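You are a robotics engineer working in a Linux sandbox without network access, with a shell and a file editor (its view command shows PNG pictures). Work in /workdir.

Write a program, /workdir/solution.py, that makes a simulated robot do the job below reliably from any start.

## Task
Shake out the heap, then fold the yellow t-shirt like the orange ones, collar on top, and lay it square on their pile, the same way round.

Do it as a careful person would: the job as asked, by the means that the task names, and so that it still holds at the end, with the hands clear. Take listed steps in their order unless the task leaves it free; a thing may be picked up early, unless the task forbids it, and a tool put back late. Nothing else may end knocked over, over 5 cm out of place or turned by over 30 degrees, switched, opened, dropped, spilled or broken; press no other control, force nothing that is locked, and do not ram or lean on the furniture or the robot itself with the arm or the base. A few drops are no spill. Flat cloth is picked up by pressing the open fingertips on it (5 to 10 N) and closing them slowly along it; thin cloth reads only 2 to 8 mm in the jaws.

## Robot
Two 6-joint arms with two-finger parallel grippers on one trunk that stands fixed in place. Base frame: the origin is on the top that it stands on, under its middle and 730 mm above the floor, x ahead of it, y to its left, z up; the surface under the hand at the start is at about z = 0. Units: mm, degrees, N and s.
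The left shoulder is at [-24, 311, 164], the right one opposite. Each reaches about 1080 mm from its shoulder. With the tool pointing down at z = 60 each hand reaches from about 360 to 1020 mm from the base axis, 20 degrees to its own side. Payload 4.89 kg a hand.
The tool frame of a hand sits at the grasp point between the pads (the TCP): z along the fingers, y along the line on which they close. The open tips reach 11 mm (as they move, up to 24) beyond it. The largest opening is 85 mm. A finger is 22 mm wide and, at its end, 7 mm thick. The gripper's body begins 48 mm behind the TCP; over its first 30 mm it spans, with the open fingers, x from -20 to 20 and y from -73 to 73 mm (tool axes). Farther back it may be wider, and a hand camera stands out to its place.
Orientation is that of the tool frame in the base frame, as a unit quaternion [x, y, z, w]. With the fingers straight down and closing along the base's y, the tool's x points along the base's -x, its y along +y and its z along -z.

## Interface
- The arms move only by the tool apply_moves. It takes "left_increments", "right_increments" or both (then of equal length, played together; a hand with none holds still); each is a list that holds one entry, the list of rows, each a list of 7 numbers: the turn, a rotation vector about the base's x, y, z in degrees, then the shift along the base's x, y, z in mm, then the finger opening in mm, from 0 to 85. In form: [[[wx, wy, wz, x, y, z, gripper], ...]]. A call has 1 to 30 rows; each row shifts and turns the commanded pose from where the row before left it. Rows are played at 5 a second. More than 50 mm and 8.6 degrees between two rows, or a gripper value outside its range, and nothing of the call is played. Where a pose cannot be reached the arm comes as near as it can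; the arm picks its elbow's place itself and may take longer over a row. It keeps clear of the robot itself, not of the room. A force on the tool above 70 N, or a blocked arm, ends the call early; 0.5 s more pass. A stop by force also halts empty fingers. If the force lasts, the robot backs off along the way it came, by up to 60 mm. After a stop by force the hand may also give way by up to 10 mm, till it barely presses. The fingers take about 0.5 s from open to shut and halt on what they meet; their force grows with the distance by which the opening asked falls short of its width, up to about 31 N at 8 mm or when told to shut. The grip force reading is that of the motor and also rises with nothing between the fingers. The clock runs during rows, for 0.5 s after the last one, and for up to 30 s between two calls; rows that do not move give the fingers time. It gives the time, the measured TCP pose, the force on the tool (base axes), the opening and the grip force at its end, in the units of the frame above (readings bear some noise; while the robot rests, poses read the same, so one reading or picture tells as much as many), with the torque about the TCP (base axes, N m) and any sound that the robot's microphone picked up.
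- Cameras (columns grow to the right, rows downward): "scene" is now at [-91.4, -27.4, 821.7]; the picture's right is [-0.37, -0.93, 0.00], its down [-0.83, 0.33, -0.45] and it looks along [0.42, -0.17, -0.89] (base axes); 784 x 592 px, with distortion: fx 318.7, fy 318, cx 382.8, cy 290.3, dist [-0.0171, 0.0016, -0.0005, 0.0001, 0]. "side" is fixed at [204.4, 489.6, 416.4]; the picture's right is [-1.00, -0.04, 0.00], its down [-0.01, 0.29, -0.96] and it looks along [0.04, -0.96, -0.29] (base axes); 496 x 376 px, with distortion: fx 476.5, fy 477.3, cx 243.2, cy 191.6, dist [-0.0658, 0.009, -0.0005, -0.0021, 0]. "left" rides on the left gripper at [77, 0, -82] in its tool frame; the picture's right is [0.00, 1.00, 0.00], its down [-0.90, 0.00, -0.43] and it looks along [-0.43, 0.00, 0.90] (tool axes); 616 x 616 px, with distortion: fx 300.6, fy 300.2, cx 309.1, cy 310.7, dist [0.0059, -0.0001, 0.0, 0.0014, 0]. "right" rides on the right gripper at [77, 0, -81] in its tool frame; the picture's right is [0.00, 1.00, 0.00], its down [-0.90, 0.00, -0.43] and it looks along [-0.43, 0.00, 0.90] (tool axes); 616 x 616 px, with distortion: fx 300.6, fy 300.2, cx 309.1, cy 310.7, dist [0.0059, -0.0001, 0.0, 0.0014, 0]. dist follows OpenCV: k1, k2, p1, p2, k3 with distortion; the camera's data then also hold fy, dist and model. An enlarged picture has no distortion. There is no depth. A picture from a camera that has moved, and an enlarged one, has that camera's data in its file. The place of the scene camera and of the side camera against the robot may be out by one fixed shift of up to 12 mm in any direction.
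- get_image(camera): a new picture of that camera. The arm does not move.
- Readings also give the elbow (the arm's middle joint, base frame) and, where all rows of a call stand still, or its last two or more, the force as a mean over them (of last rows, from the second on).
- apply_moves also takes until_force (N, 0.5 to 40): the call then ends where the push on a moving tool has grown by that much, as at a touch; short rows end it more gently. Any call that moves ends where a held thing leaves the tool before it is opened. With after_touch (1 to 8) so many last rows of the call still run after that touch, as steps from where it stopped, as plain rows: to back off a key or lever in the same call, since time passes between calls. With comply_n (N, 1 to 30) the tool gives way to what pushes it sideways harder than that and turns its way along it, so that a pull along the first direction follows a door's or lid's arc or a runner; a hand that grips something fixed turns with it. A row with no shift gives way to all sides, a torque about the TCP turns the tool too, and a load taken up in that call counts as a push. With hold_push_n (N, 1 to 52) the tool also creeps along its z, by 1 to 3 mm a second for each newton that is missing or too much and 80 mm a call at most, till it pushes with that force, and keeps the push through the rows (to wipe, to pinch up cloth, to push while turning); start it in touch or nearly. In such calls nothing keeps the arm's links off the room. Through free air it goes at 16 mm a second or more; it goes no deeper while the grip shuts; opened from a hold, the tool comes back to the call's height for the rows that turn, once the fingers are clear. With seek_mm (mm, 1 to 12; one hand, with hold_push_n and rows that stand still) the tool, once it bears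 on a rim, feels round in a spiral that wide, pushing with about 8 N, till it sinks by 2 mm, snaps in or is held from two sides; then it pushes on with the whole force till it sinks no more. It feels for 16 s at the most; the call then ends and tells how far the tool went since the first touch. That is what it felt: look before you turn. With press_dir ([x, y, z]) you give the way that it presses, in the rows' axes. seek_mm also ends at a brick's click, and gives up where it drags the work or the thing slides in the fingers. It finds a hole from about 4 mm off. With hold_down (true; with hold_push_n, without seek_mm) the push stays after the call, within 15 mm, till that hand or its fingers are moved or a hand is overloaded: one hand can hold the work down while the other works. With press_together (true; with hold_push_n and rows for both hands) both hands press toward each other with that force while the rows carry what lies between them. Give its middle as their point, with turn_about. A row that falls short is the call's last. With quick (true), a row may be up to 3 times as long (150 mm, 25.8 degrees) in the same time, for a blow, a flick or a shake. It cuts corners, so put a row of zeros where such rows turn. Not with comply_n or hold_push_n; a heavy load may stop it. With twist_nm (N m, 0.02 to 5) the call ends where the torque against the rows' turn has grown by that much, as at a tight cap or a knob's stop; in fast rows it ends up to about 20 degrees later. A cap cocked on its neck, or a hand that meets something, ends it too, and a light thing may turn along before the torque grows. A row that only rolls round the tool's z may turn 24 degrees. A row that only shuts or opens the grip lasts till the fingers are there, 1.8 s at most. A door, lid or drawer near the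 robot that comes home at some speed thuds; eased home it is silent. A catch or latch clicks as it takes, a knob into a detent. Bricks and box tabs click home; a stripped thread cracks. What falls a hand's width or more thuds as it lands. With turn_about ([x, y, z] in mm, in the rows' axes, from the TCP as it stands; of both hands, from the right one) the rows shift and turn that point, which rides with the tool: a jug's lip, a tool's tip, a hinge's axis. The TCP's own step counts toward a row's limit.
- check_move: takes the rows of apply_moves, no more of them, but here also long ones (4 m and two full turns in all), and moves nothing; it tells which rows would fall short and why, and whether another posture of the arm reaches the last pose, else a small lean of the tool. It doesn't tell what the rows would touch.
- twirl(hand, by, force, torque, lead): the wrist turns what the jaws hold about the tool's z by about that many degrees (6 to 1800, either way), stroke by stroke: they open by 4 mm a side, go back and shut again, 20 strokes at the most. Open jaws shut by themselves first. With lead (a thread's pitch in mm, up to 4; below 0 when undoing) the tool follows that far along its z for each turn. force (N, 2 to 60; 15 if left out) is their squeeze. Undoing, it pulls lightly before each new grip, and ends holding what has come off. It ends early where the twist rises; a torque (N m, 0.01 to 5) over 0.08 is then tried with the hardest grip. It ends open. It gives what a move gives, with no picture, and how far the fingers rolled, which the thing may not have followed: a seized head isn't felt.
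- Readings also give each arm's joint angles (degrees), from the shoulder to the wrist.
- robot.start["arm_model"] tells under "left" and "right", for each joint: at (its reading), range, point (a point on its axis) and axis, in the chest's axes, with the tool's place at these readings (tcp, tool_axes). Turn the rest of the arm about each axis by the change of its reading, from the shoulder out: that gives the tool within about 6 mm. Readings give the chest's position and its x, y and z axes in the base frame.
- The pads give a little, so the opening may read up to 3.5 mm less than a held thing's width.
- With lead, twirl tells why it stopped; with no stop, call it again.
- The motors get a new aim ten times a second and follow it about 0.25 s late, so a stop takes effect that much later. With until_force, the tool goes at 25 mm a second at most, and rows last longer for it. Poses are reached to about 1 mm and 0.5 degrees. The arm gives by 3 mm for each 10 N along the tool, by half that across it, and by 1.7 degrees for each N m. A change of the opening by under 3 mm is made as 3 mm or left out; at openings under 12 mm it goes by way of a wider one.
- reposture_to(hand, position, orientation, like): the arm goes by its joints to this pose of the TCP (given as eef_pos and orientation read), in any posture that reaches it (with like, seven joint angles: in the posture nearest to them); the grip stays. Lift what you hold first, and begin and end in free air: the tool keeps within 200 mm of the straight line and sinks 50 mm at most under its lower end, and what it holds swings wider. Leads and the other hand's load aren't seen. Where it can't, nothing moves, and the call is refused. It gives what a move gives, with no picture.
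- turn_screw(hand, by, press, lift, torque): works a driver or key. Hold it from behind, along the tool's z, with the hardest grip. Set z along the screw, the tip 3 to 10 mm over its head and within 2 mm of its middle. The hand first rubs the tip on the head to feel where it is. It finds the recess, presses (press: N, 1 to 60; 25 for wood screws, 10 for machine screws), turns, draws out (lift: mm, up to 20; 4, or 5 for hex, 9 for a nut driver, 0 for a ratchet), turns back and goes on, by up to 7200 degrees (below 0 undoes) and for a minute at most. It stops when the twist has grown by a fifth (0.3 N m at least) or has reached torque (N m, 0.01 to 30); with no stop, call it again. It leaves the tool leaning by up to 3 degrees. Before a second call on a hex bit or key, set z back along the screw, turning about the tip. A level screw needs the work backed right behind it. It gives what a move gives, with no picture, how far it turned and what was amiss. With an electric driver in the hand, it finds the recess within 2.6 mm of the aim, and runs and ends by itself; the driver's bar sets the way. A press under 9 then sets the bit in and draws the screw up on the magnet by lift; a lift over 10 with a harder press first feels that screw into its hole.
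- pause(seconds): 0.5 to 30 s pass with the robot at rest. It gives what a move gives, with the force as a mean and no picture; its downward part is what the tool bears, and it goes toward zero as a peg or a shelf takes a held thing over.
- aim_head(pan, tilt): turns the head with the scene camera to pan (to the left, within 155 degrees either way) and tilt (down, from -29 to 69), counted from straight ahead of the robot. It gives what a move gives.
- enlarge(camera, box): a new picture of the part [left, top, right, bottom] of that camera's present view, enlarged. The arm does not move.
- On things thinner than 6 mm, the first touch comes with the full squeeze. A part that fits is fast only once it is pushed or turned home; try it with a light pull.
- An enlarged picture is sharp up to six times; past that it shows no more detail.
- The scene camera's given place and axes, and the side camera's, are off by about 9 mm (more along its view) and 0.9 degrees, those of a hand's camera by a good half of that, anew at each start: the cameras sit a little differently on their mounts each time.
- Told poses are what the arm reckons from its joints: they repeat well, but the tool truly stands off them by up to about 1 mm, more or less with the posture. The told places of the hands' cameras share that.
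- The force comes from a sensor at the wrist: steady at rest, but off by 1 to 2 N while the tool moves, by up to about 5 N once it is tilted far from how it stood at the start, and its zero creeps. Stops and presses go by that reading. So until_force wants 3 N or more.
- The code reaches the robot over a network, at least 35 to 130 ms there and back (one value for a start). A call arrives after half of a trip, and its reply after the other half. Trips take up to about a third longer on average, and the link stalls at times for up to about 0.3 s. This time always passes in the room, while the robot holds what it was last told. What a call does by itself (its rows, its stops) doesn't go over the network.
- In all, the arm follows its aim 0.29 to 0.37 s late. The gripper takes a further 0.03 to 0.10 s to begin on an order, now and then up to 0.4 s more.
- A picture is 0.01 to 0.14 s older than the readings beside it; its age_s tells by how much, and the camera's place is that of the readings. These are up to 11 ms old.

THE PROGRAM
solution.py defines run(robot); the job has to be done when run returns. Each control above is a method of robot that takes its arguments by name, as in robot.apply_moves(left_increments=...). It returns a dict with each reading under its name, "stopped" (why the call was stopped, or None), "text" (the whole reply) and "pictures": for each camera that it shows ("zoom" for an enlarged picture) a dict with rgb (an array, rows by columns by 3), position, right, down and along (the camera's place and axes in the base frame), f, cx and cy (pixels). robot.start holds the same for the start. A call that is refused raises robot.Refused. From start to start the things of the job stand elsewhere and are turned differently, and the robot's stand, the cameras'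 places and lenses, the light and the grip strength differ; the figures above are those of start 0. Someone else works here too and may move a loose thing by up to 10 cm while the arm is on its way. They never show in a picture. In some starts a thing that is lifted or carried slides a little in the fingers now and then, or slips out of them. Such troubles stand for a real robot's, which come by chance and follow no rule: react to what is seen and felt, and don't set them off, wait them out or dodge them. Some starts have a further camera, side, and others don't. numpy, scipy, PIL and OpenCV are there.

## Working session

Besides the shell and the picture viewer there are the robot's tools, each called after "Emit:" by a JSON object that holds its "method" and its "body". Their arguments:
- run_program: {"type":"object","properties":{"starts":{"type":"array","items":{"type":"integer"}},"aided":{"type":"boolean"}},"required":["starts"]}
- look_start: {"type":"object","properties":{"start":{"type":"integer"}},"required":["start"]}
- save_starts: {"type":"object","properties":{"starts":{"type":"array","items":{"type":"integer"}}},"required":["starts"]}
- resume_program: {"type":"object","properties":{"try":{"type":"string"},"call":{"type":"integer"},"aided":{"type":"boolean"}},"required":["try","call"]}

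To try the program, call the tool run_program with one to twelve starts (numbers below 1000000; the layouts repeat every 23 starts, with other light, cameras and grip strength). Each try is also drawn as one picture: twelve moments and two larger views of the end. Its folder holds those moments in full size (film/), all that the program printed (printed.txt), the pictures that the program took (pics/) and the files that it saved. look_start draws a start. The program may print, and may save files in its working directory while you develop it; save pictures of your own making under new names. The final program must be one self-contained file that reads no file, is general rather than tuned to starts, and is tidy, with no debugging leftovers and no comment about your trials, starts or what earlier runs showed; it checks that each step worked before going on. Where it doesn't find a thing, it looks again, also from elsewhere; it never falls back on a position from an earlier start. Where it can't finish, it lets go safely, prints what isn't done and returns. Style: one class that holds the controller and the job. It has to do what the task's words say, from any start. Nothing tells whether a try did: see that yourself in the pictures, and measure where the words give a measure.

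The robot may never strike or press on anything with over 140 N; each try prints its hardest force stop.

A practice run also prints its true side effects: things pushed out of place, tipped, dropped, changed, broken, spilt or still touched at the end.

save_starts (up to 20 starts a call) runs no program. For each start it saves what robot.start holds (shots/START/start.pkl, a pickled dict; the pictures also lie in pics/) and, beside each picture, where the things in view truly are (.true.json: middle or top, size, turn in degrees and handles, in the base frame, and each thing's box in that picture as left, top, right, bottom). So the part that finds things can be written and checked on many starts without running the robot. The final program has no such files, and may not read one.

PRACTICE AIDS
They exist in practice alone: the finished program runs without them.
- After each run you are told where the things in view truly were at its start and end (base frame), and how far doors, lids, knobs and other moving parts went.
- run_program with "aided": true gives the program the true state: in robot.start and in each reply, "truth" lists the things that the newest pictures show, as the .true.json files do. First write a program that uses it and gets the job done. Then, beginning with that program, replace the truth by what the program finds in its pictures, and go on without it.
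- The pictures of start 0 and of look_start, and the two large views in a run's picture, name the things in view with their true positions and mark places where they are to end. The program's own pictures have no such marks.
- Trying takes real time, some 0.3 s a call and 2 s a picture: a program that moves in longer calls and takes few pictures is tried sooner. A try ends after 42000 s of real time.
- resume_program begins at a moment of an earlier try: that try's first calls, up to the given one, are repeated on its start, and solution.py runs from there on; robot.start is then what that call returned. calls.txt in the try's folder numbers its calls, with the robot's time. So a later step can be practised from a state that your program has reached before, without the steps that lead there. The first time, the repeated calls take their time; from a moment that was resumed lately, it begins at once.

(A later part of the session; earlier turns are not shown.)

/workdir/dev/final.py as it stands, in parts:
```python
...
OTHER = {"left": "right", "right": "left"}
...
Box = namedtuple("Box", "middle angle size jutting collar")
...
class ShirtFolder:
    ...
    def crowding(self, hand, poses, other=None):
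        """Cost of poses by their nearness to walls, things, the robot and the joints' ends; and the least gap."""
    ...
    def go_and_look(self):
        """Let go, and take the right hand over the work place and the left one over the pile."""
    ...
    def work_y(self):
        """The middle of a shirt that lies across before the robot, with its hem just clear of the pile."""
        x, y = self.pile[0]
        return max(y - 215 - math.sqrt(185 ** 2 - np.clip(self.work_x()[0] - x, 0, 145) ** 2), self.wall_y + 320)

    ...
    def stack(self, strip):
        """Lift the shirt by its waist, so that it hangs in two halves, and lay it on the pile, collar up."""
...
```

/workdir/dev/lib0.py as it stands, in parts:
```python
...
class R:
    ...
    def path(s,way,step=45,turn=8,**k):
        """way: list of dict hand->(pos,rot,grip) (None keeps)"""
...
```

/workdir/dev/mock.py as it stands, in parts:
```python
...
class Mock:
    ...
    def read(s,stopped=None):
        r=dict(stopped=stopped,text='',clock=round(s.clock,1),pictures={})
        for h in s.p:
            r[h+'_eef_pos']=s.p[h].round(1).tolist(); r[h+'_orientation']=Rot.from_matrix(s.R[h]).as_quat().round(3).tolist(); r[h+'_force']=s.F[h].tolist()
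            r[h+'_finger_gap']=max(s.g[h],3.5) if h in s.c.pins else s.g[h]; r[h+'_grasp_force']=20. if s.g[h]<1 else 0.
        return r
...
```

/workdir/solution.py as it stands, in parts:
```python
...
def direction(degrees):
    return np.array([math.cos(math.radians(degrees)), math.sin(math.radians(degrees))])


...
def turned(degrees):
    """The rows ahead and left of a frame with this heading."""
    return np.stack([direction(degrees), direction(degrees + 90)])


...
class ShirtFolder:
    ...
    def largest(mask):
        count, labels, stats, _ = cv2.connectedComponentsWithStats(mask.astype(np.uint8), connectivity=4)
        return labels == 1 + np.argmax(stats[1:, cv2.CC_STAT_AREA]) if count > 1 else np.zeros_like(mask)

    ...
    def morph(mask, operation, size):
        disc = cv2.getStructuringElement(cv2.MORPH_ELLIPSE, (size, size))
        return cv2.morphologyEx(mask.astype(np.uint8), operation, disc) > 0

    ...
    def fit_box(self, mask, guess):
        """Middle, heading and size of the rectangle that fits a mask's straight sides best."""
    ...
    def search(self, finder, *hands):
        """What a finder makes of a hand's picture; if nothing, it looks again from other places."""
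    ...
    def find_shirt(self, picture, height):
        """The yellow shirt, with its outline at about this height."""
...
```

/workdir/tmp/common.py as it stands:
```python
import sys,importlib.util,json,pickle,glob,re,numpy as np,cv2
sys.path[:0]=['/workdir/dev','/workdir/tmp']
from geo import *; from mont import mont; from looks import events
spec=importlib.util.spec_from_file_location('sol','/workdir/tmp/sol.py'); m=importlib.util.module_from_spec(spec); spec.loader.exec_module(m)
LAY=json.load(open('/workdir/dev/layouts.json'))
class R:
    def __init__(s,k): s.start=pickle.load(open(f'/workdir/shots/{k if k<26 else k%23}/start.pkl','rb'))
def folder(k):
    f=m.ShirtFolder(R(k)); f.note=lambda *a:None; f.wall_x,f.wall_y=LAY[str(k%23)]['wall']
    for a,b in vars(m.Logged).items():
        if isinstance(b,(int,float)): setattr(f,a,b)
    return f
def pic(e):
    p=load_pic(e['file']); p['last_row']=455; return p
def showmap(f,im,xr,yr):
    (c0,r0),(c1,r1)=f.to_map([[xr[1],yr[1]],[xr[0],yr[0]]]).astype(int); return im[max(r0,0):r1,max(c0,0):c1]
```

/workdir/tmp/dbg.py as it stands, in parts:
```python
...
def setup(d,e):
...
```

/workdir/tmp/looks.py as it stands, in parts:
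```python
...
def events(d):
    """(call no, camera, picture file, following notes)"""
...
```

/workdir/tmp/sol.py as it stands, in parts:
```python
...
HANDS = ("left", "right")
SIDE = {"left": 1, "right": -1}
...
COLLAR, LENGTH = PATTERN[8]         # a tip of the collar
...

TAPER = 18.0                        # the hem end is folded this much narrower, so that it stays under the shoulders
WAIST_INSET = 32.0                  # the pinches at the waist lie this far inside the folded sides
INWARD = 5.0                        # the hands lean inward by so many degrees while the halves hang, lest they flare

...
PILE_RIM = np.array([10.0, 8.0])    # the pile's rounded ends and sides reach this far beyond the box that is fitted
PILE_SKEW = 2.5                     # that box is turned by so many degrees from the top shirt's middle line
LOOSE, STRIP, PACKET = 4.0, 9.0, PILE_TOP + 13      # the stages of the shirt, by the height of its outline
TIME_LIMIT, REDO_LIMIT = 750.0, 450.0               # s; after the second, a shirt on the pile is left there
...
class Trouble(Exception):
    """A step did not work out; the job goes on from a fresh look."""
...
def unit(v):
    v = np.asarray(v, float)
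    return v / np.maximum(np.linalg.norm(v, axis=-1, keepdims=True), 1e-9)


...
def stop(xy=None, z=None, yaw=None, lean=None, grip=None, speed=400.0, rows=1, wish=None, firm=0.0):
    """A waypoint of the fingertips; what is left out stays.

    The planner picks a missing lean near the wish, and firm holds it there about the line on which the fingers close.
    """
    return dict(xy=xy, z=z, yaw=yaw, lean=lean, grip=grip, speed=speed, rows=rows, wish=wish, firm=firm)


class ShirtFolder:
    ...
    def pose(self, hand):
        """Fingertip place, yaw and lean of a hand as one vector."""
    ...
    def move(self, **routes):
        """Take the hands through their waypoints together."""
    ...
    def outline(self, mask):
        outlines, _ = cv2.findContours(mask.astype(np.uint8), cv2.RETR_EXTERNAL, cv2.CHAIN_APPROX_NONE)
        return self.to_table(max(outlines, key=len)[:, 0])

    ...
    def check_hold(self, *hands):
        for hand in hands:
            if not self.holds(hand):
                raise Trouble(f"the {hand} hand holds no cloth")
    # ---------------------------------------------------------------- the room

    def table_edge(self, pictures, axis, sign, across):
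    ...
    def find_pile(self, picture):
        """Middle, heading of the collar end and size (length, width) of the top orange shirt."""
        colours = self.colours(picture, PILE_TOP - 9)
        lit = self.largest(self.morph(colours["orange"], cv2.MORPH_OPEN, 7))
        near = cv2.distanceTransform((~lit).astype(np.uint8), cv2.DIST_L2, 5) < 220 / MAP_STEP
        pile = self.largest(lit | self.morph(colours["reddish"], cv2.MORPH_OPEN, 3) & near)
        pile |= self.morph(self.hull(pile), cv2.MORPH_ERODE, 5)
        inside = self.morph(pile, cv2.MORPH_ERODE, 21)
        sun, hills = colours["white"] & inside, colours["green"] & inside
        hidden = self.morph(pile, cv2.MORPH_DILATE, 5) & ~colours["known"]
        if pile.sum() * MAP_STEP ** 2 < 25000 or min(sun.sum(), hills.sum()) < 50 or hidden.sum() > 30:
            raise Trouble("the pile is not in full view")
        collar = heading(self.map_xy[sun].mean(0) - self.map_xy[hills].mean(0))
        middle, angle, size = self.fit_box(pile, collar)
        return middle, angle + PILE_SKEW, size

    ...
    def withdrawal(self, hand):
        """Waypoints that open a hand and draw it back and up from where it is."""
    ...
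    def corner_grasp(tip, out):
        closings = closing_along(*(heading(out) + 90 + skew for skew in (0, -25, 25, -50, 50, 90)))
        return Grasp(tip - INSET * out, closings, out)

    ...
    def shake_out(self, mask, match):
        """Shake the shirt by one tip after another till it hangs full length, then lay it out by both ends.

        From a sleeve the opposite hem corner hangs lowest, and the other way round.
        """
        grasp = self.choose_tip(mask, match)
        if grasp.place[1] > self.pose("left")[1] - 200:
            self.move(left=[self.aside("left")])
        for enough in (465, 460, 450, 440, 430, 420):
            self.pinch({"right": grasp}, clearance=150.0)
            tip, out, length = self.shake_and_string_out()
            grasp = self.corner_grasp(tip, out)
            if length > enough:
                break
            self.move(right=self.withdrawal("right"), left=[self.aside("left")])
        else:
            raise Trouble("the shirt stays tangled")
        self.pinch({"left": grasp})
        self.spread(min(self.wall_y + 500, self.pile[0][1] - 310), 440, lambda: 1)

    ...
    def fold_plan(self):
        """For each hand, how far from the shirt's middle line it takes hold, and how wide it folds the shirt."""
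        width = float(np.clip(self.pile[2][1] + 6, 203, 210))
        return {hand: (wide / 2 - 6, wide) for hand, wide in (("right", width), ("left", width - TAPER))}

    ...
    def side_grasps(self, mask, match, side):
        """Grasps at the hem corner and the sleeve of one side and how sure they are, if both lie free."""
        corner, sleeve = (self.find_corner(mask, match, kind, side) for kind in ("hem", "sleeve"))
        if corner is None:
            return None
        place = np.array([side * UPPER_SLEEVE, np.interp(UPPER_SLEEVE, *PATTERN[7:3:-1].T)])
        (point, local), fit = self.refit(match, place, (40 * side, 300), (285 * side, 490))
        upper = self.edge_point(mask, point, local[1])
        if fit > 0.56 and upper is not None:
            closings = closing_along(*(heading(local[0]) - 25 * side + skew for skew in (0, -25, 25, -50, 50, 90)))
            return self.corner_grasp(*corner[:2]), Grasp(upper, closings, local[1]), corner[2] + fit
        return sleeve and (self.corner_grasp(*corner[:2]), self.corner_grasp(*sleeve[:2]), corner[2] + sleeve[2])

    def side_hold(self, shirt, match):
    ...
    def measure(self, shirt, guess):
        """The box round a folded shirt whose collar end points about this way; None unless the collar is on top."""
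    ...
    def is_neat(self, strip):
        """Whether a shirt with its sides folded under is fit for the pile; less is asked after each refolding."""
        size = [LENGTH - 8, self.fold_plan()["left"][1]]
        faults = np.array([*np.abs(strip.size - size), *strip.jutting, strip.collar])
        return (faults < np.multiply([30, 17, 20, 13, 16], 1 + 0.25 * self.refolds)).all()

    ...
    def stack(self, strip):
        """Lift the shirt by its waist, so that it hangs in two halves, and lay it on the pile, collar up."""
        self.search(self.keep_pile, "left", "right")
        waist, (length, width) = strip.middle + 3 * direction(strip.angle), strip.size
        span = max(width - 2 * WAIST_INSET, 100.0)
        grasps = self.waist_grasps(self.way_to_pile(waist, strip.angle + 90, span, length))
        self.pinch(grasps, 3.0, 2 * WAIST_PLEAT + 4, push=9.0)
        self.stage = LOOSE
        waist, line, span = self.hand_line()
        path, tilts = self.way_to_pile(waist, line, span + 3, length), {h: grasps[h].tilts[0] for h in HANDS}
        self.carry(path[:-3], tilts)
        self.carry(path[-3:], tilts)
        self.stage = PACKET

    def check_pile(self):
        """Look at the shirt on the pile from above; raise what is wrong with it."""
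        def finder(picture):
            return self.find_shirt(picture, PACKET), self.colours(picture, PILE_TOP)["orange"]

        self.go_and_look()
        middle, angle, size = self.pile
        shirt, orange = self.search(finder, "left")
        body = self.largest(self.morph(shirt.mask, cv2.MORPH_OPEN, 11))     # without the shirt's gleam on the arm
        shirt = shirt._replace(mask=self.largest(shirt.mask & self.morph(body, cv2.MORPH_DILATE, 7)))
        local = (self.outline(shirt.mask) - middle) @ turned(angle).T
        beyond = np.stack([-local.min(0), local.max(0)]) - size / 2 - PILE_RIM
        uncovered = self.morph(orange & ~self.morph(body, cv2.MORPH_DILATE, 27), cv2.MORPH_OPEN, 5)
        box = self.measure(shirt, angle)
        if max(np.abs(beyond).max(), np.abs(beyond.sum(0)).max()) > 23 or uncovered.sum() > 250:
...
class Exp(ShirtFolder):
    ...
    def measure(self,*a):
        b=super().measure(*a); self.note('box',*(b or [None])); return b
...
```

```bash
cd /workdir; grep -n "WAIST_INSET =\|waist_inset *=" dev/final_022.py runs/021_start27/solution.py runs/019_start1/solution.py runs/018_start0/solution.py | head; cat > tmp/w24.py <<'E'
"""width profiles of strips and packets"""
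from dbg import *
rows=[]
for d in sorted(glob.glob('/workdir/runs/%s_*'%sys.argv[1])):
    log=open(d+'/log.txt').read().split('\n'); ev=events(d)
    stacks=[l.split()[3:] for l in log if l.startswith('== stack')]; ways=[]; k=0; strip=None; way=None
    for e in ev:
        n=' '.join(e['notes'])
        h=re.search(r'hold \(True, (-?1)',n)
        if h: way=int(h.group(1))
        T=[json.loads(x.strip()[6:]) for x in e['notes'] if x.strip().startswith('truth')]
        y=[t for t in (T[0] if T else []) if 'yellow' in t['name']]
        def prof(height,guess,vs):
            f,p=setup(d,e); sh=f.find_shirt(p,height); mid,ang,size=f.fit_box(sh.mask,guess)
            body=f.largest(f.morph(sh.mask,cv2.MORPH_OPEN,11)); L=(f.map_xy[body]-mid)@m.turned(ang).T
            top=size[0]/2
            return np.array([(L[abs(L[:,0]-(top-v))<8,1].max(),L[abs(L[:,0]-(top-v))<8,1].min()) for v in vs]),ang
        if 'neat True' in n:
            P,a=prof(9.,-90.,(40,90,150,215,330,440)); O=np.array(y[0]['own_corners'])[:,:2]@m.direction(a+90)
            strip=(P,abs(O[0]-O[1]),O[2]-O[3],np.sign(O[0]-O[1]),y[0]['top_z'])
        elif e['cam']=='left' and n.count('box') and 'neat' not in n and strip:
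            P,a=prof(60.,0.,(40,90,150,205)); O=np.array(y[0]['own_corners'])[:,:2]@m.direction(a+90)
            w=lambda P:(P[:,0]-P[:,1]).round().astype(int).tolist()
            print(d.split('start')[1].rjust(6),*stacks[k],'way',way,'strip',w(strip[0]),'top',strip[4],'packet',w(P),'d',(np.array(w(P))-w(strip[0])[:4]).tolist(),'hemgap %d->%d'%(strip[1],abs(O[0]-O[1])),'sleeves %d->%d'%(strip[2]*strip[3],(O[2]-O[3])*np.sign(O[0]-O[1])),'top',y[0]['top_z'])
            k+=1; strip=None
E
cd tmp; python3 w24.py 024
```

```text
dev/final_022.py:47:WAIST_INSET = 42.0                  # the pinches at the waist lie this far inside the folded sides
runs/021_start27/solution.py:39:WAIST_INSET = 42.0                  # the pinches at the waist lie this far inside the folded sides
runs/019_start1/solution.py:1122:    z_depth=2.; taper=20.; widen=12.; off_shoulder=11.; off_hem=4.; strip_slack=22.; waist_inset=42.; pile_lead=55.; end_shift=-2.; waist_shift=3.; inward=5.; lay_speed=200.; sink=18.; redo_until=0.
runs/018_start0/solution.py:1125:    z_depth=2.; taper=5.; widen=6.; strip_slack=22.; waist_inset=42.; pile_lead=55.; end_shift=-7.; waist_shift=3.; inward=5.; lay_speed=200.; sink=18.; redo_until=0.; slow_pinch=False; upper_hold=True
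  1013 22.0 12.0 way 1 strip [194, 194, 192, 194, 184, 192] top 26.0 packet [220, 217, 208, 194] d [26, 23, 16, 0] hemgap 51->104 sleeves 128->28 top 96.0
 12033 32.0 5.0 way 1 strip [195, 194, 191, 191, 183, 204] top 25.0 packet [233, 221, 205, 193] d [38, 27, 14, 2] hemgap 75->116 sleeves 100->40 top 80.0
  2050 32.0 5.0 way 1 strip [193, 193, 189, 189, 185, 183] top 24.0 packet [247, 228, 208, 194] d [54, 35, 19, 5] hemgap 59->88 sleeves 92->19 top 83.0
    47 32.0 5.0 way -1 strip [186, 192, 190, 190, 186, 192] top 28.0 packet [230, 227, 208, 194] d [44, 35, 18, 4] hemgap 73->112 sleeves 139->46 top 84.0
  5071 32.0 5.0 way -1 strip [192, 204, 210, 206, 200, 200] top 34.0 packet [208, 224, 210, 200] d [16, 20, 0, -6] hemgap 103->125 sleeves 93->6 top 106.0
    52 32.0 12.0 way 1 strip [194, 194, 189, 191, 194, 193] top 26.0 packet [232, 222, 202, 192] d [38, 28, 13, 1] hemgap 63->83 sleeves 126->23 top 86.0
    54 32.0 5.0 way 1 strip [191, 195, 191, 188, 187, 197] top 30.0 packet [240, 222, 202, 184] d [49, 27, 11, -4] hemgap 69->125 sleeves 43->5 top 80.0
    54 22.0 12.0 way 1 strip [198, 198, 194, 194, 194, 194] top 26.0 packet [237, 225, 201, 193] d [39, 27, 7, -1] hemgap 71->119 sleeves 121->54 top 82.0
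  6085 32.0 5.0 way -1 strip [182, 184, 180, 180, 172, 192] top 32.0 packet [201, 194, 182, 176] d [19, 10, 2, -4] hemgap 78->114 sleeves 142->62 top 82.0
  6085 22.0 12.0 way 1 strip [184, 186, 180, 180, 172, 188] top 28.0 packet [220, 205, 189, 178] d [36, 19, 9, -2] hemgap 89->142 sleeves 149->82 top 82.0
    63 32.0 5.0 way 1 strip [185, 187, 185, 185, 179, 171] top 25.0 packet [223, 216, 204, 192] d [38, 29, 19, 7] hemgap 69->100 sleeves 117->46 top 81.0
    63 22.0 12.0 way -1 strip [183, 185, 186, 185, 187, 185] top 28.0 packet [230, 220, 210, 204] d [47, 35, 24, 19] hemgap 50->106 sleeves 114->44 top 83.0
    64 32.0 5.0 way -1 strip [192, 190, 188, 188, 188, 182] top 24.0 packet [224, 211, 199, 193] d [32, 21, 11, 5] hemgap 69->139 sleeves 123->68 top 83.0
    66 22.0 5.0 way 1 strip [190, 187, 185, 181, 172, 180] top 29.0 packet [238, 224, 204, 182] d [48, 37, 19, 1] hemgap 85->165 sleeves 110->29 top 82.0
    66 32.0 12.0 way 1 strip [194, 195, 191, 188, 186, 191] top 25.0 packet [220, 209, 195, 185] d [26, 14, 4, -3] hemgap 61->86 sleeves 110->67 top 78.0
```

```bash
cd /workdir; for s in 1013 12033 47 5071 64 6085 52 54 66 2050 63; do echo "-- $s"; awk '/^== stack/{on=1} /^== check_pile/{on=0} on' runs/024_start$s/log.txt | grep -E "^pile|^waist|^      (left|right)" | awk '{ if ($1=="pile"||$1=="waist") printf "%s  ", $0; else {n++; sub(/ F .*/,""); gsub(/ +/," "); k=(n-1)%14; if (k==6||k==7||k==12||k==13) printf "%s", $0; if(k==13) print ""}}'; grep -o '"folded orange t-shirt","centre":\[[0-9.,]*37.0\],"size":[^y]*"yaw":[-0-9.]*' runs/024_start$s/log.txt | tail -1; done
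```

```text
-- 1013
pile [64.33, 195.15] -2.81 [221.83, 198.08]  waist [-15, 15]   left [241, 261, 272, -93, 0, 3] right [233, 113, 271, 87, 2, 27] left [-26, 275, 67, -92, 26, 23] right [-33, 125, 68, 88, -34, -5]
"folded orange t-shirt","centre":[68.0,198.0,37.0],"size":[215.0,244.0,21.0],"yaw":-92.0
-- 12033
pile [72.02, 195.7] -1.43 [223.58, 200.66]  waist [-10, 15]   left [246, 255, 270, -92, 0, 5] right [243, 128, 270, 88, 0, 20] left [-20, 263, 67, -91, 25, 19] right [-22, 134, 67, 89, -35, -2]
"folded orange t-shirt","centre":[75.0,197.0,37.0],"size":[215.0,244.0,21.0],"yaw":-91.0
-- 47
pile [67.43, 195.92] -2.89 [221.06, 197.78]  waist [-10, 20]   left [244, 248, 274, -93, 0, 5] right [238, 126, 274, 87, 1, 25] left [-25, 262, 67, -93, 26, 19] right [-31, 139, 67, 87, -34, -1]
"folded orange t-shirt","centre":[69.0,198.0,37.0],"size":[215.0,244.0,21.0],"yaw":-92.0
-- 5071
pile [137.51, 206.49] 3.82 [222.53, 199.45]  waist [-10, 15]   left [306, 288, 274, -86, -1, 5] right [316, 148, 274, 94, -2, 20] left [38, 271, 67, -86, 25, 31] right [48, 130, 68, 93, -13, 19]
"folded orange t-shirt","centre":[140.0,208.0,37.0],"size":[215.0,244.0,21.0],"yaw":-86.0
-- 64
pile [131.41, 208.55] -3.54 [227.06, 202.95]  waist [-10, 20]   left [305, 260, 267, -94, 0, 5] right [297, 135, 267, 87, 1, 25] left [44, 276, 67, -94, 33, 29] right [37, 152, 67, 87, -21, 22]
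"folded orange t-shirt","centre":[135.0,210.0,37.0],"size":[215.0,244.0,21.0],"yaw":-93.0
-- 6085
pile [138.98, 206.29] 4.35 [218.18, 195.45]  waist [-5, 15]   left [307, 278, 270, -86, 0, 0] right [316, 161, 271, 94, -1, 20] left [41, 258, 67, -86, 25, 26] right [50, 141, 67, 94, -13, 26]
pile [139.0, 206.34] 4.3 [218.0, 195.47]  waist [-10, 15]   left [307, 287, 271, -85, 0, -2] right [316, 151, 271, 94, -2, 27] left [40, 268, 68, -85, 24, 31] right [51, 130, 67, 95, -14, 16]
"folded orange t-shirt","centre":[147.0,211.0,37.0],"size":[215.0,244.0,21.0],"yaw":-86.0
-- 52
pile [189.36, 219.06] 0.17 [225.06, 201.52]  waist [-15, 25]   left [359, 285, 266, -90, 0, 3] right [360, 154, 266, 90, 0, 37] left [99, 284, 68, -90, 5, 35] right [98, 153, 67, 90, 4, 46]
"folded orange t-shirt","centre":[193.0,220.0,37.0],"size":[215.0,244.0,21.0],"yaw":-90.0
-- 54
pile [225.62, 210.61] -3.88 [222.64, 199.08]  waist [-10, 20]   left [402, 263, 272, -94, 0, 5] right [394, 136, 272, 86, 2, 25] left [136, 281, 68, -94, 6, 29] right [128, 154, 67, 86, 6, 36]
pile [225.58, 210.29] -3.2 [223.39, 199.52]  waist [-15, 20]   left [402, 277, 271, -93, 0, 3] right [394, 124, 271, 87, 2, 32] left [137, 292, 68, -93, 6, 34] right [128, 140, 68, 87, 6, 37]
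"folded orange t-shirt","centre":[230.0,216.0,37.0],"size":[215.0,244.0,21.0],"yaw":-94.0
-- 66
pile [213.87, 203.18] 4.25 [220.49, 197.3]  waist [-10, 15]   left [376, 285, 261, -85, 0, 5] right [387, 146, 261, 95, -2, 20] left [120, 266, 68, -85, 5, 29] right [130, 127, 67, 95, 6, 34]
pile [214.02, 203.28] 4.18 [220.25, 197.41]  waist [-10, 20]   left [379, 278, 263, -86, 0, -2] right [387, 153, 262, 95, -2, 32] left [120, 259, 67, -86, 4, 28] right [129, 133, 67, 95, 13, 39]
"folded orange t-shirt","centre":[218.0,207.0,37.0],"size":[215.0,244.0,21.0],"yaw":-86.0
-- 2050
pile [228.04, 184.77] 1.14 [225.08, 202.26]  waist [-5, 15]   left [399, 251, 270, -89, 0, 0] right [402, 126, 270, 92, -1, 20] left [134, 246, 68, -89, 5, 15] right [137, 120, 68, 91, 8, 25]
"folded orange t-shirt","centre":[232.0,190.0,37.0],"size":[215.0,244.0,21.0],"yaw":-90.0
-- 63
pile [234.37, 180.98] -5.93 [227.3, 203.26]  waist [-5, 15]   left [411, 223, 268, -96, 0, 0] right [399, 104, 267, 84, 2, 20] left [149, 251, 67, -96, 8, 13] right [137, 130, 67, 84, 7, 24]
pile [234.51, 180.68] -6.31 [227.21, 202.7]  waist [-5, 15]   left [413, 233, 266, -96, -1, -7] right [397, 91, 267, 84, 3, 27] left [151, 262, 68, -97, 5, 20] right [135, 120, 67, 84, 7, 21]
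"folded orange t-shirt","centre":[236.0,183.0,37.0],"size":[215.0,244.0,21.0],"yaw":-96.0
```

```bash
cd /workdir; cat > tmp/lay.py <<'E'
"""planned leans through the stacking moves, with a stand-in robot that follows the rows exactly"""
import sys,importlib.util,json,pickle,numpy as np
sys.path[:0]=['/workdir/dev','/workdir/tmp']
from mock import Mock
spec=importlib.util.spec_from_file_location('sol',sys.argv[1]); m=importlib.util.module_from_spec(spec); spec.loader.exec_module(m)
for a in sys.argv[3:]: exec(a,vars(m))
class Dry(Mock):
    def sim(s,T,a=None): s.clock+=T
class F(m.ShirtFolder):
    def search(s,*a): pass
    def check_hold(s,*a): pass
    def plan(s,routes):
        p=super().plan(routes); s.plans.append(p); return p
for k in eval(sys.argv[2]):
    r=Dry(k); f=F(r); f.plans=[]; f.wall_x,f.wall_y=r.wx,r.wy; px,py,a=r.L['pile']
    f.pile=(np.array([px-3.,py-3.]),a,np.array([223.,200.])); f.obstacles['pile']=(f.pile[0],145.,47.); f.obstacles['other heap']=(np.array([r.wx-148.,r.wy+993]),110.,125.)
    f.go_and_look()
    for x in ([r.wx-180] if r.wx<550 else [r.wx-220]):
        try: f.stack(m.Box(np.array([x,f.work_y()-10.]),-89.,np.array([478.,194.]),np.zeros(2),0.))
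        except m.Trouble as t: print('TROUBLE',t)
    P=f.plans[-1]; Q=f.plans[-2]
    g=lambda P:min(f.crowding(h,P[h][:,:6],P[m.OTHER[h]][:,:6])[1].min() for h in m.HANDS)
    print('layout',k,'wall',r.wx,'pile',px,py,a,'gaps %.0f %.0f'%(g(Q),g(P)),'pinch',[Q[h][0,4:6].round().astype(int).tolist() for h in m.HANDS])
    print('   z',P['left'][:,2].round().astype(int).tolist())
    for h in m.HANDS: print('  ',h[0],' '.join('%d/%d'%tuple(x) for x in P[h][:,4:6].round()))
E
python3 tmp/lay.py dev/final.py "[1,4,11,13,18,3,6,8]"
```

```text
layout 1 wall 500.0 pile 65 215 -2 gaps 25 23 pinch [[15, 0], [20, 0]]
   z [270, 245, 221, 196, 172, 152, 133, 113, 98, 82, 67]
   l 0/10 0/10 0/10 3/10 9/13 15/18 20/21 24/22 25/23 25/24 26/24
   r 1/25 1/25 1/25 1/25 0/25 -4/24 -12/20 -20/15 -27/9 -32/3 -34/0
layout 4 wall 500.0 pile 60 200 0 gaps 22 22 pinch [[10, 0], [15, 0]]
   z [270, 245, 221, 196, 172, 152, 133, 113, 98, 82, 67]
   l 0/5 0/5 2/5 10/5 16/8 18/13 20/17 24/18 25/18 25/19 25/20
   r 0/20 0/20 0/20 0/20 -1/20 -5/19 -12/16 -21/7 -28/-1 -32/-4 -35/-5
layout 11 wall 600.0 pile 135 210 3 gaps 24 25 pinch [[10, 0], [15, 0]]
   z [270, 245, 221, 196, 172, 152, 133, 113, 98, 82, 67]
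   l 0/5 0/5 0/5 0/5 1/8 5/14 10/20 13/26 17/29 22/30 24/31
   r -1/20 -1/20 -1/20 -1/20 0/20 1/19 2/21 0/26 -3/27 -8/24 -13/18
layout 13 wall 600.0 pile 160 215 3 gaps 21 19 pinch [[10, 0], [15, 0]]
   z [270, 245, 221, 196, 172, 152, 133, 113, 98, 82, 67]
   l 0/5 0/5 0/5 0/5 1/8 5/14 10/20 13/26 15/29 17/30 22/31
   r -1/20 -1/20 -1/20 -1/20 0/20 1/19 2/21 3/28 2/32 -3/29 -6/26
layout 18 wall 600.0 pile 140 210 0 gaps 22 18 pinch [[10, 0], [15, 0]]
   z [270, 245, 221, 196, 172, 152, 133, 113, 98, 82, 67]
   l 0/5 0/5 0/5 0/5 1/8 5/13 10/19 14/25 18/28 22/29 25/30
   r 0/20 0/20 0/20 0/20 1/20 3/19 3/21 1/25 -2/27 -8/26 -12/25
layout 3 wall 650.0 pile 232.0 190.0 0.0 gaps 34 18 pinch [[5, 0], [15, 0]]
   z [270, 246, 221, 197, 172, 152, 133, 113, 98, 82, 67]
   l 0/0 0/0 0/0 0/0 1/0 5/1 8/4 6/10 5/13 5/14 5/15
   r 0/20 0/20 0/20 0/20 1/20 5/19 10/18 14/18 15/19 12/23 8/25
layout 6 wall 650.0 pile 193 220 0 gaps 21 20 pinch [[15, 0], [25, 0]]
   z [270, 245, 221, 196, 172, 152, 133, 113, 98, 82, 67]
   l 0/10 0/10 0/10 0/10 1/10 5/11 8/14 9/22 10/31 8/34 5/35
   r 0/30 0/30 0/30 0/30 1/30 5/29 8/28 6/30 5/37 5/43 5/45
layout 8 wall 650.0 pile 230.0 216.0 -4.0 gaps 32 22 pinch [[10, 0], [20, 0]]
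   z [270, 245, 221, 196, 172, 152, 133, 113, 98, 82, 67]
   l 0/5 0/5 0/5 0/5 2/5 3/5 3/8 4/14 6/20 6/26 6/29
   r 2/25 2/25 2/25 2/25 3/25 7/24 9/23 8/21 6/23 6/30 6/37
```

```bash
cd /workdir; cat > tmp/c24.py <<'E'
"""what check_pile measures, beside the truth"""
from dbg import *
for d in sorted(glob.glob('/workdir/runs/%s_*'%sys.argv[1])):
    ev=events(d); log=open(d+'/log.txt').read().split('\n'); pile=None; est=None
    for e in ev:
        n=' '.join(e['notes'])
        for x in e['notes']:
            if x.startswith('pile'): a=x.index(']'); est=(np.array(eval(x[5:a+1])),float(x[a+1:].split()[0]),np.array(eval(x[x.rindex('['):])))
        T=[json.loads(x.strip()[6:]) for x in e['notes'] if x.strip().startswith('truth')]; T=T[0] if T else []
        o=[t for t in T if 'orange' in t['name'] and t['centre'][2]>30]; pile=o[0] if o else pile
        if e['cam']=='left' and 'box' in n and 'neat' not in n:
            y=[t for t in T if 'yellow' in t['name']][0]
            f,p=setup(d,e); shirt=f.find_shirt(p,60.); middle,angle,size=est; middle=middle+3*m.direction(angle+90)
            body=f.largest(f.morph(shirt.mask,cv2.MORPH_OPEN,11)); shirt=shirt._replace(mask=f.largest(shirt.mask&f.morph(body,cv2.MORPH_DILATE,7)))
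            L=(f.outline(shirt.mask)-middle)@m.turned(angle).T; beyond=np.stack([-L.min(0),L.max(0)])-size/2-m.PILE_RIM
            box=f.measure(shirt,angle); B=(f.outline(shirt.mask)-box.middle)@m.turned(box.angle).T
            gaps=[ (box.size.sum()/2-(B@s).max())/1.414 for s in ([1,1],[1,-1],[-1,1],[-1,-1])]
            C=(np.array(y['corners'])[:,:2]-pile['centre'][:2])@m.turned(pile['yaw']+90).T; N=(np.array(y['neck'])[:2]-pile['centre'][:2])@m.turned(pile['yaw']+90).T
            r=lambda v:np.round(v).astype(int).tolist()
            print(d.split('start')[1].rjust(6),'ends',r(beyond[:,0]),'sides',r(beyond[:,1]),'true',r([-C[:,1].min()-107.5,C[:,1].max()-107.5]),'sum',r(beyond.sum(0)),'true',r(np.ptp(C[:,1])-215),'jut',r(box.jutting),'collar',r(box.collar),'true',r(N[1]),'turn',r(box.angle-angle),'corners',r(gaps),'top',y['top_z'])
E
cd tmp; python3 c24.py 024
```

```text
  1013 ends [1, 4] sides [22, -12] true [7, -15] sum [5, 9] true -8 jut [9, 6] collar 10 true -30 turn -4 corners [13, 10, 10, 15] top 96.0
 12033 ends [-2, -3] sides [22, -5] true [19, -18] sum [-4, 18] true 1 jut [7, 13] collar 2 true -16 turn -2 corners [8, 1, 6, 18] top 80.0
  2050 ends [0, 6] sides [16, 12] true [10, 8] sum [6, 28] true 19 jut [15, 14] collar 7 true -5 turn 0 corners [0, 4, 16, 15] top 83.0
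    47 ends [1, 6] sides [22, -4] true [17, -11] sum [7, 18] true 7 jut [9, 10] collar 5 true -13 turn -2 corners [7, 10, 4, 16] top 84.0
  5071 ends [1, 9] sides [8, 5] true [7, -11] sum [10, 13] true -4 jut [12, 13] collar 21 true -25 turn -3 corners [25, 10, 9, 10] top 106.0
    52 ends [-5, 2] sides [10, 7] true [10, 0] sum [-3, 17] true 10 jut [15, 14] collar 0 true -5 turn -2 corners [0, 3, 9, 16] top 86.0
    54 ends [0, 5] sides [19, 9] true [21, 12] sum [6, 28] true 34 jut [13, 16] collar 5 true -6 turn 3 corners [2, 7, 10, 18] top 80.0
    54 ends [-1, 5] sides [18, 4] true [16, 1] sum [3, 21] true 17 jut [14, 11] collar 7 true -11 turn 0 corners [3, 7, 13, 11] top 82.0
  6085 ends [6, -2] sides [3, -14] true [-3, -14] sum [3, -10] true -17 jut [10, 6] collar 1 true -8 turn -2 corners [6, 8, 14, 9] top 82.0
  6085 ends [3, -1] sides [0, 9] true [-6, 11] sum [2, 9] true 5 jut [9, 15] collar 5 true 4 turn 2 corners [1, 10, 14, 9] top 82.0
    63 ends [-9, 20] sides [1, 4] true [-5, 7] sum [11, 5] true 2 jut [16, 8] collar 1 true 0 turn -1 corners [3, 10, 11, 9] top 81.0
    63 ends [-6, 16] sides [1, 12] true [5, 7] sum [10, 13] true 12 jut [13, 9] collar 1 true 2 turn 0 corners [5, 10, 14, 15] top 83.0
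    64 ends [-4, 8] sides [11, -6] true [3, -14] sum [4, 5] true -11 jut [14, 13] collar 6 true -12 turn -1 corners [6, 0, 8, 8] top 83.0
    66 ends [-4, -3] sides [16, 12] true [16, 11] sum [-7, 28] true 27 jut [13, 12] collar 11 true 7 turn -4 corners [6, 0, 17, 14] top 82.0
    66 ends [-2, 7] sides [-1, 8] true [-5, 4] sum [4, 7] true -1 jut [13, 12] collar 3 true 7 turn 0 corners [2, 4, 13, 11] top 78.0
```

```bash
cd /workdir; cat > tmp/t21.py <<'E'
"""truth only: strip -> packet"""
import sys,glob,re,json,numpy as np
R=[]
for d in sorted(glob.glob('runs/%s_*'%sys.argv[1])):
    last=None; strip=None; way=0; var=''
    for l in open(d+'/log.txt'):
        h=re.search(r'hold \(True, (-?1)',l)
        if h: way=int(h.group(1))
        if l.startswith('   truth'):
            y=[t for t in json.loads(l[9:]) if 'yellow' in t['name']]
            if not y: continue
            y=y[0]; O=np.array(y['own_corners']); N=np.array(y['neck']); C=np.array(y['corners'])
            ax=N[:2]-np.array(y['centre'][:2]); 
            if y['centre'][2]<14 and 0.42<y['lies_open']<0.56:
                ax=N[:2]-O[:2,:2].mean(0); ax/=np.linalg.norm(ax); n=np.array([-ax[1],ax[0]]); o=O[:,:2]@n; s=np.sign(o[0]-o[1])
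                top=C[np.argsort(-(C[:,:2]@ax))[:2]]
                strip=(abs(o[0]-o[1]),(o[2]-o[3])*s,np.ptp(top[:,:2]@n),way); best=None
            elif strip and 50<y['centre'][2]<70 and y['top_z']<125:
                idx=np.argsort(C[:,0]); ax=C[idx[2:],:2].mean(0)-C[idx[:2],:2].mean(0); ax/=np.linalg.norm(ax); n=np.array([-ax[1],ax[0]]); o=O[:,:2]@n; s=np.sign(o[0]-o[1])
                row=(strip[0],abs(o[0]-o[1]),strip[1],(o[2]-o[3])*s,strip[2],np.ptp(C[idx[2:],:2]@n),y['top_z'],strip[3]); R.append(row)
                print(d[5:].ljust(16),'hem %4d->%4d  sleeves %4d->%4d  shoulder %4d->%4d top %d way %d'%row); strip=None
print(np.mean(R,0).round())
E
python3 tmp/t21.py 021; python3 tmp/t21.py 019; python3 tmp/t21.py 024 | tail -1
```

```text
021_start27      hem   57-> 111  sleeves  108->  43  shoulder  174-> 208 top 96 way -1
021_start27      hem   91-> 125  sleeves  123->  63  shoulder  154-> 219 top 93 way 1
021_start28      hem   59-> 120  sleeves  126->  84  shoulder  185-> 203 top 94 way -1
021_start31      hem   61->  92  sleeves  113->  56  shoulder  191-> 238 top 100 way 1
021_start31      hem   66-> 139  sleeves   66-> -15  shoulder  181-> 229 top 94 way 1
021_start32      hem   84-> 111  sleeves  128->  51  shoulder  191-> 218 top 91 way -1
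021_start33      hem   68->  74  sleeves  111->  88  shoulder  178-> 203 top 93 way -1
021_start35      hem  102-> 123  sleeves   92->  44  shoulder  155-> 214 top 95 way -1
021_start38      hem  101-> 118  sleeves   63-> -28  shoulder  158-> 209 top 96 way -1
021_start40      hem   70-> 144  sleeves  121->  32  shoulder  187-> 237 top 93 way 1
021_start41      hem   90-> 137  sleeves   98->  52  shoulder  190-> 229 top 100 way 1
021_start41      hem   64-> 140  sleeves  105->  22  shoulder  195-> 237 top 98 way 1
021_start43      hem   65->  83  sleeves  126-> 101  shoulder  189-> 225 top 96 way 1
021_start46      hem   45->  94  sleeves  128-> 101  shoulder  180-> 216 top 93 way -1
021_start48      hem   64->  96  sleeves   87->  12  shoulder  195-> 213 top 91 way 1
[ 73. 114. 107.  48. 181. 220.  95.   0.]
019_start1       hem   82-> 157  sleeves  119->  23  shoulder  187-> 228 top 93 way 1
019_start11      hem   54->  60  sleeves   99->  70  shoulder  164-> 192 top 95 way 1
019_start13      hem   53->  90  sleeves  127->  63  shoulder  179-> 221 top 97 way 1
019_start14      hem   50->  63  sleeves   90->  38  shoulder  192-> 223 top 92 way -1
019_start19      hem   45->  81  sleeves  102->  65  shoulder  173-> 199 top 97 way 1
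019_start21      hem   78-> 102  sleeves   69->   4  shoulder  192-> 206 top 96 way 1
019_start22      hem   66-> 104  sleeves   87->  21  shoulder  189-> 226 top 92 way -1
019_start3       hem   70->  63  sleeves  126->  88  shoulder  192-> 214 top 93 way 1
019_start4       hem    4->  22  sleeves  -87-> -11  shoulder  193-> 220 top 95 way 1
019_start6       hem   52->  91  sleeves  121->  31  shoulder  188-> 227 top 95 way 1
019_start7       hem   66->  81  sleeves   96->  24  shoulder  195-> 227 top 97 way 1
[ 57.  84.  87.  38. 186. 217.  95.   1.]
[ 72. 115. 114.  42. 178. 218.  94.   0.]
```

```bash
cd /workdir; cp dev/final.py dev/final_024.py; python3 - <<'E'
p='dev/final.py'; s=open(p).read()
def rep(a,b):
    global s
    assert s.count(a)==1,(s.count(a),a); s=s.replace(a,b)
rep('''TAPER = 18.0                        # the hem end is folded this much narrower, so that it stays under the shoulders
WAIST_INSET = 32.0 ''','''TAPER = 5.0                         # the hem end is folded this much narrower, so that it stays under the shoulders
WAIST_INSET = 35.0 ''')
rep("INWARD = 5.0                        #","INWARD = 15.0                       #")
rep('''PILE_SKEW = 2.5                     # that box is turned by so many degrees from the top shirt's middle line
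''','''PILE_SKEW, PILE_SHIFT = 2.5, 3.0    # the top shirt's middle line is turned and shifted to the left from that box
''')
rep("        return middle, angle + PILE_SKEW, size","        return middle + PILE_SHIFT * direction(angle + 90), angle + PILE_SKEW, size")
rep("(465, 460, 450, 440, 430, 420)","(480, 475, 460, 445, 430, 420)")
rep("np.clip(self.pile[2][1] + 6, 203, 210)","np.clip(self.pile[2][1] + 5, 203, 206)")
rep('''        size = [LENGTH - 8, self.fold_plan()["left"][1]]
''','''        size = [LENGTH - 8, self.pile[2][1] - 8]
''')
rep('''        return sleeve and (self.corner_grasp(*corner[:2]), self.corner_grasp(*sleeve[:2]), corner[2] + sleeve[2])
''','''        if sleeve is None and match["score"] > 600:     # the sleeve lies turned in: take the shoulder instead
            edge, out = self.outline(mask), unit([side, 1]) @ match["frame"][1]
            sleeve = edge[(edge @ out).argmax()], out, -0.1
        return sleeve and (self.corner_grasp(*corner[:2]), self.corner_grasp(*sleeve[:2]), corner[2] + sleeve[2])
''')
rep('''        self.stage = PACKET

''','''        self.stage = PACKET

    def pat(self):
        """Let go of the fold at the waist and pat it down where it was held and at its ends."""
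        middle, angle, _ = self.pile
        routes = {}
        for hand in HANDS:
            pose, routes[hand] = self.pose(hand), self.withdrawal(hand)
            lean, low = pose[4:6], PACKET + 2 + 14 * math.sin(math.radians(np.linalg.norm(pose[4:6])))
            for place in (pose[:2] - 8 * direction(angle), middle + [-100, SIDE[hand] * 80] @ turned(angle)):
                routes[hand] += [stop(place, PACKET + 45, grip=14, wish=lean), stop(z=low, wish=lean, speed=150),
                                 stop(wish=lean), stop(z=PACKET + 45, wish=lean)]
        with contextlib.suppress(NoWay):
            self.move(**routes)

''')
rep('''        self.stage = PACKET

    def pat''','''        self.stage = PACKET
        self.pat()

    def pat''')
rep('''                raise Trouble(f"the {hand} hand holds no cloth")
    # ---''','''                raise Trouble(f"the {hand} hand holds no cloth")

    # ---''')
open(p,'w').write(s)
E
cp dev/final.py tmp/sol.py; python3 - <<'E'
import re
s=open('/workdir/tmp/lay.py').read().replace("P=f.plans[-1]; Q=f.plans[-2]","P=f.plans[-2]; Q=f.plans[-3]; Z=f.plans[-1]").replace("'gaps %.0f %.0f'%(g(Q),g(P))","'gaps %.0f %.0f %.0f'%(g(Q),g(P),g(Z)),len(f.plans),len(Z['left'])")
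open('/workdir/tmp/lay.py','w').write(s)
E
python3 tmp/lay.py dev/final.py "[1,4,11,13,3,6]"; python3 tmp/lay.py dev/final.py "[1,4,11,13,3,6]" INWARD=22.; python3 tmp/lay.py dev/final.py "range(23)" | grep -E "layout|TROUBLE"
```

```text
layout 1 wall 500.0 pile 65 215 -2 gaps 17 20 23 5 15 pinch [[15, 0], [25, 0]]
   z [270, 246, 221, 196, 172, 152, 133, 113, 98, 82, 67]
   l 0/0 0/0 0/2 2/8 9/11 15/12 20/17 24/25 25/27 25/24 25/24
   r 1/40 1/40 1/40 1/40 0/39 -6/37 -16/32 -25/22 -31/12 -34/7 -34/5
layout 4 wall 500.0 pile 60 200 0 gaps 17 23 26 5 15 pinch [[15, 0], [20, 0]]
   z [270, 246, 221, 196, 172, 152, 133, 113, 98, 82, 67]
   l 0/0 0/0 0/2 2/8 9/11 15/12 20/15 24/18 25/20 25/20 25/17
   r 0/35 0/35 0/35 0/35 -1/34 -5/30 -12/20 -21/10 -28/5 -32/0 -35/-7
layout 11 wall 600.0 pile 135 210 3 gaps 7 16 16 5 15 pinch [[15, 0], [20, 0]]
   z [270, 246, 221, 196, 172, 152, 133, 113, 98, 82, 67]
   l 0/0 0/0 0/0 0/2 1/8 5/13 10/18 13/26 14/31 17/31 22/28
   r -2/35 -2/35 -2/35 -2/35 -1/34 3/33 6/30 2/31 -4/33 -9/33 -14/31
layout 13 wall 600.0 pile 160 215 3 gaps 22 18 25 5 15 pinch [[10, 0], [15, 0]]
   z [270, 245, 221, 196, 172, 152, 133, 113, 98, 82, 67]
   l 0/-5 0/-5 0/-5 -2/-5 -6/-2 -5/8 0/18 4/23 7/26 15/28 22/30
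   r -2/30 -2/30 -2/30 -2/30 0/29 4/28 6/28 5/31 1/31 -3/28 -6/26
layout 3 wall 650.0 pile 232.0 190.0 0.0 gaps 31 20 20 5 15 pinch [[5, 0], [15, 0]]
   z [270, 245, 221, 196, 172, 152, 133, 113, 98, 82, 67]
   l 0/-10 0/-10 0/-10 0/-10 1/-9 5/-5 8/2 6/7 5/10 5/12 5/14
   r 0/30 0/30 0/30 0/30 1/29 5/28 10/25 14/22 12/20 8/20 5/23
layout 6 wall 650.0 pile 193 220 0 gaps 23 22 21 5 15 pinch [[15, 0], [25, 0]]
   z [270, 246, 221, 196, 172, 152, 133, 113, 98, 82, 67]
   l 0/0 0/0 0/0 0/0 -1/1 -2/5 0/15 4/25 5/30 5/32 5/34
   r 0/40 0/40 0/40 0/40 1/39 5/38 8/35 6/35 5/40 5/45 5/46
layout 1 wall 500.0 pile 65 215 -2 gaps 20 6 23 5 15 pinch [[15, 0], [25, 0]]
   z [270, 245, 221, 196, 172, 152, 133, 113, 98, 82, 67]
   l 0/-7 -3/-7 -5/-5 2/0 16/4 22/9 23/17 24/24 25/25 25/23 25/24
   r 2/47 2/47 2/47 2/47 0/46 -3/41 -11/29 -20/18 -26/12 -32/8 -34/5
layout 4 wall 500.0 pile 60 200 0 gaps 19 18 29 5 15 pinch [[15, 0], [20, 0]]
   z [270, 245, 221, 196, 172, 152, 133, 113, 98, 82, 67]
   l 0/-7 -2/-7 -2/-4 8/1 16/4 18/7 20/10 24/14 25/15 25/14 25/14
   r 0/42 0/42 0/42 0/42 -1/41 -5/36 -12/25 -21/11 -28/0 -32/-6 -35/-9
layout 11 wall 600.0 pile 135 210 3 gaps 7 15 16 5 15 pinch [[15, 0], [20, 0]]
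   z [270, 245, 221, 196, 172, 152, 133, 113, 98, 82, 67]
   l 0/-7 0/-7 -2/-7 -5/-5 2/1 10/9 12/18 14/25 15/28 17/30 22/27
   r -2/42 -2/42 -2/42 -2/42 -1/41 3/39 6/35 2/32 -4/31 -9/32 -14/32
layout 13 wall 600.0 pile 160 215 3 gaps 10 25 28 5 15 pinch [[15, 0], [15, 0]]
   z [270, 245, 221, 196, 172, 152, 133, 113, 98, 82, 67]
   l 0/-7 0/-7 0/-7 0/-5 -1/1 -2/9 0/18 4/25 7/28 12/32 14/35
   r -2/37 -2/37 -2/37 -2/37 -1/36 3/34 6/33 5/34 1/36 -3/37 -6/37
layout 3 wall 650.0 pile 232.0 190.0 0.0 gaps 15 29 29 5 15 pinch [[10, 0], [20, 0]]
   z [270, 246, 221, 197, 172, 152, 133, 113, 98, 82, 67]
   l 0/-12 0/-12 0/-12 0/-12 1/-11 5/-6 8/3 6/9 5/13 5/16 5/19
   r 0/42 0/42 0/42 0/42 1/41 5/38 10/35 14/31 15/27 12/26 8/28
layout 6 wall 650.0 pile 193 220 0 gaps 23 21 21 5 15 pinch [[15, 0], [25, 0]]
   z [270, 245, 221, 196, 172, 152, 133, 113, 98, 82, 67]
   l 0/-7 0/-7 0/-7 -3/-7 -9/-6 -12/-1 -8/10 1/22 5/28 5/31 5/34
   r 0/47 0/47 0/47 0/47 1/46 5/43 8/40 6/36 5/35 5/39 5/43
layout 0 wall 650.0 pile 248.0 127.0 2.0 gaps 21 39 27 5 15 pinch [[5, 0], [10, 0]]
layout 1 wall 500.0 pile 65 215 -2 gaps 17 20 23 5 15 pinch [[15, 0], [25, 0]]
layout 2 wall 650.0 pile 274.0 109.0 2.0 gaps 21 44 39 5 15 pinch [[5, 0], [10, 0]]
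layout 3 wall 650.0 pile 232.0 190.0 0.0 gaps 31 20 20 5 15 pinch [[5, 0], [15, 0]]
layout 4 wall 500.0 pile 60 200 0 gaps 17 23 26 5 15 pinch [[15, 0], [20, 0]]
layout 5 wall 650.0 pile 241.0 142.0 8.0 gaps 25 40 37 5 15 pinch [[0, 0], [10, 0]]
layout 6 wall 650.0 pile 193 220 0 gaps 23 22 21 5 15 pinch [[15, 0], [25, 0]]
layout 7 wall 650.0 pile 207 169 3 gaps 25 30 30 5 15 pinch [[5, 0], [15, 0]]
layout 8 wall 650.0 pile 230.0 216.0 -4.0 gaps 16 28 28 5 15 pinch [[15, 0], [25, 0]]
layout 9 wall 650.0 pile 226 205 15 gaps 30 24 28 5 15 pinch [[5, 0], [15, 0]]
layout 10 wall 650.0 pile 244.0 128.0 0.0 gaps 21 32 32 5 15 pinch [[5, 0], [10, 0]]
layout 11 wall 600.0 pile 135 210 3 gaps 7 16 16 5 15 pinch [[15, 0], [20, 0]]
layout 12 wall 650.0 pile 237 152 2 gaps 27 29 29 5 15 pinch [[0, 0], [10, 0]]
layout 13 wall 600.0 pile 160 215 3 gaps 22 18 25 5 15 pinch [[10, 0], [15, 0]]
layout 14 wall 650.0 pile 267.0 136.0 -1.0 gaps 20 25 25 5 15 pinch [[5, 0], [10, 0]]
layout 15 wall 650.0 pile 217 193 3 gaps 31 29 29 5 15 pinch [[5, 0], [15, 0]]
layout 16 wall 650.0 pile 225.0 174.0 1.0 gaps 28 32 29 5 15 pinch [[5, 0], [15, 0]]
layout 17 wall 650.0 pile 236.0 183.0 -6.0 gaps 32 25 25 5 15 pinch [[5, 0], [15, 0]]
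layout 18 wall 600.0 pile 140 210 0 gaps 6 23 27 5 15 pinch [[15, 0], [20, 0]]
layout 19 wall 600.0 pile 140 210 0 gaps 6 23 27 5 15 pinch [[15, 0], [20, 0]]
layout 20 wall 650.0 pile 218.0 207.0 4.0 gaps 28 28 30 5 15 pinch [[10, 0], [20, 0]]
layout 21 wall 600.0 pile 160 215 0 gaps 22 25 26 5 15 pinch [[10, 0], [15, 0]]
layout 22 wall 650.0 pile 219.0 180.0 9.0 gaps 31 32 31 5 15 pinch [[5, 0], [15, 0]]
```

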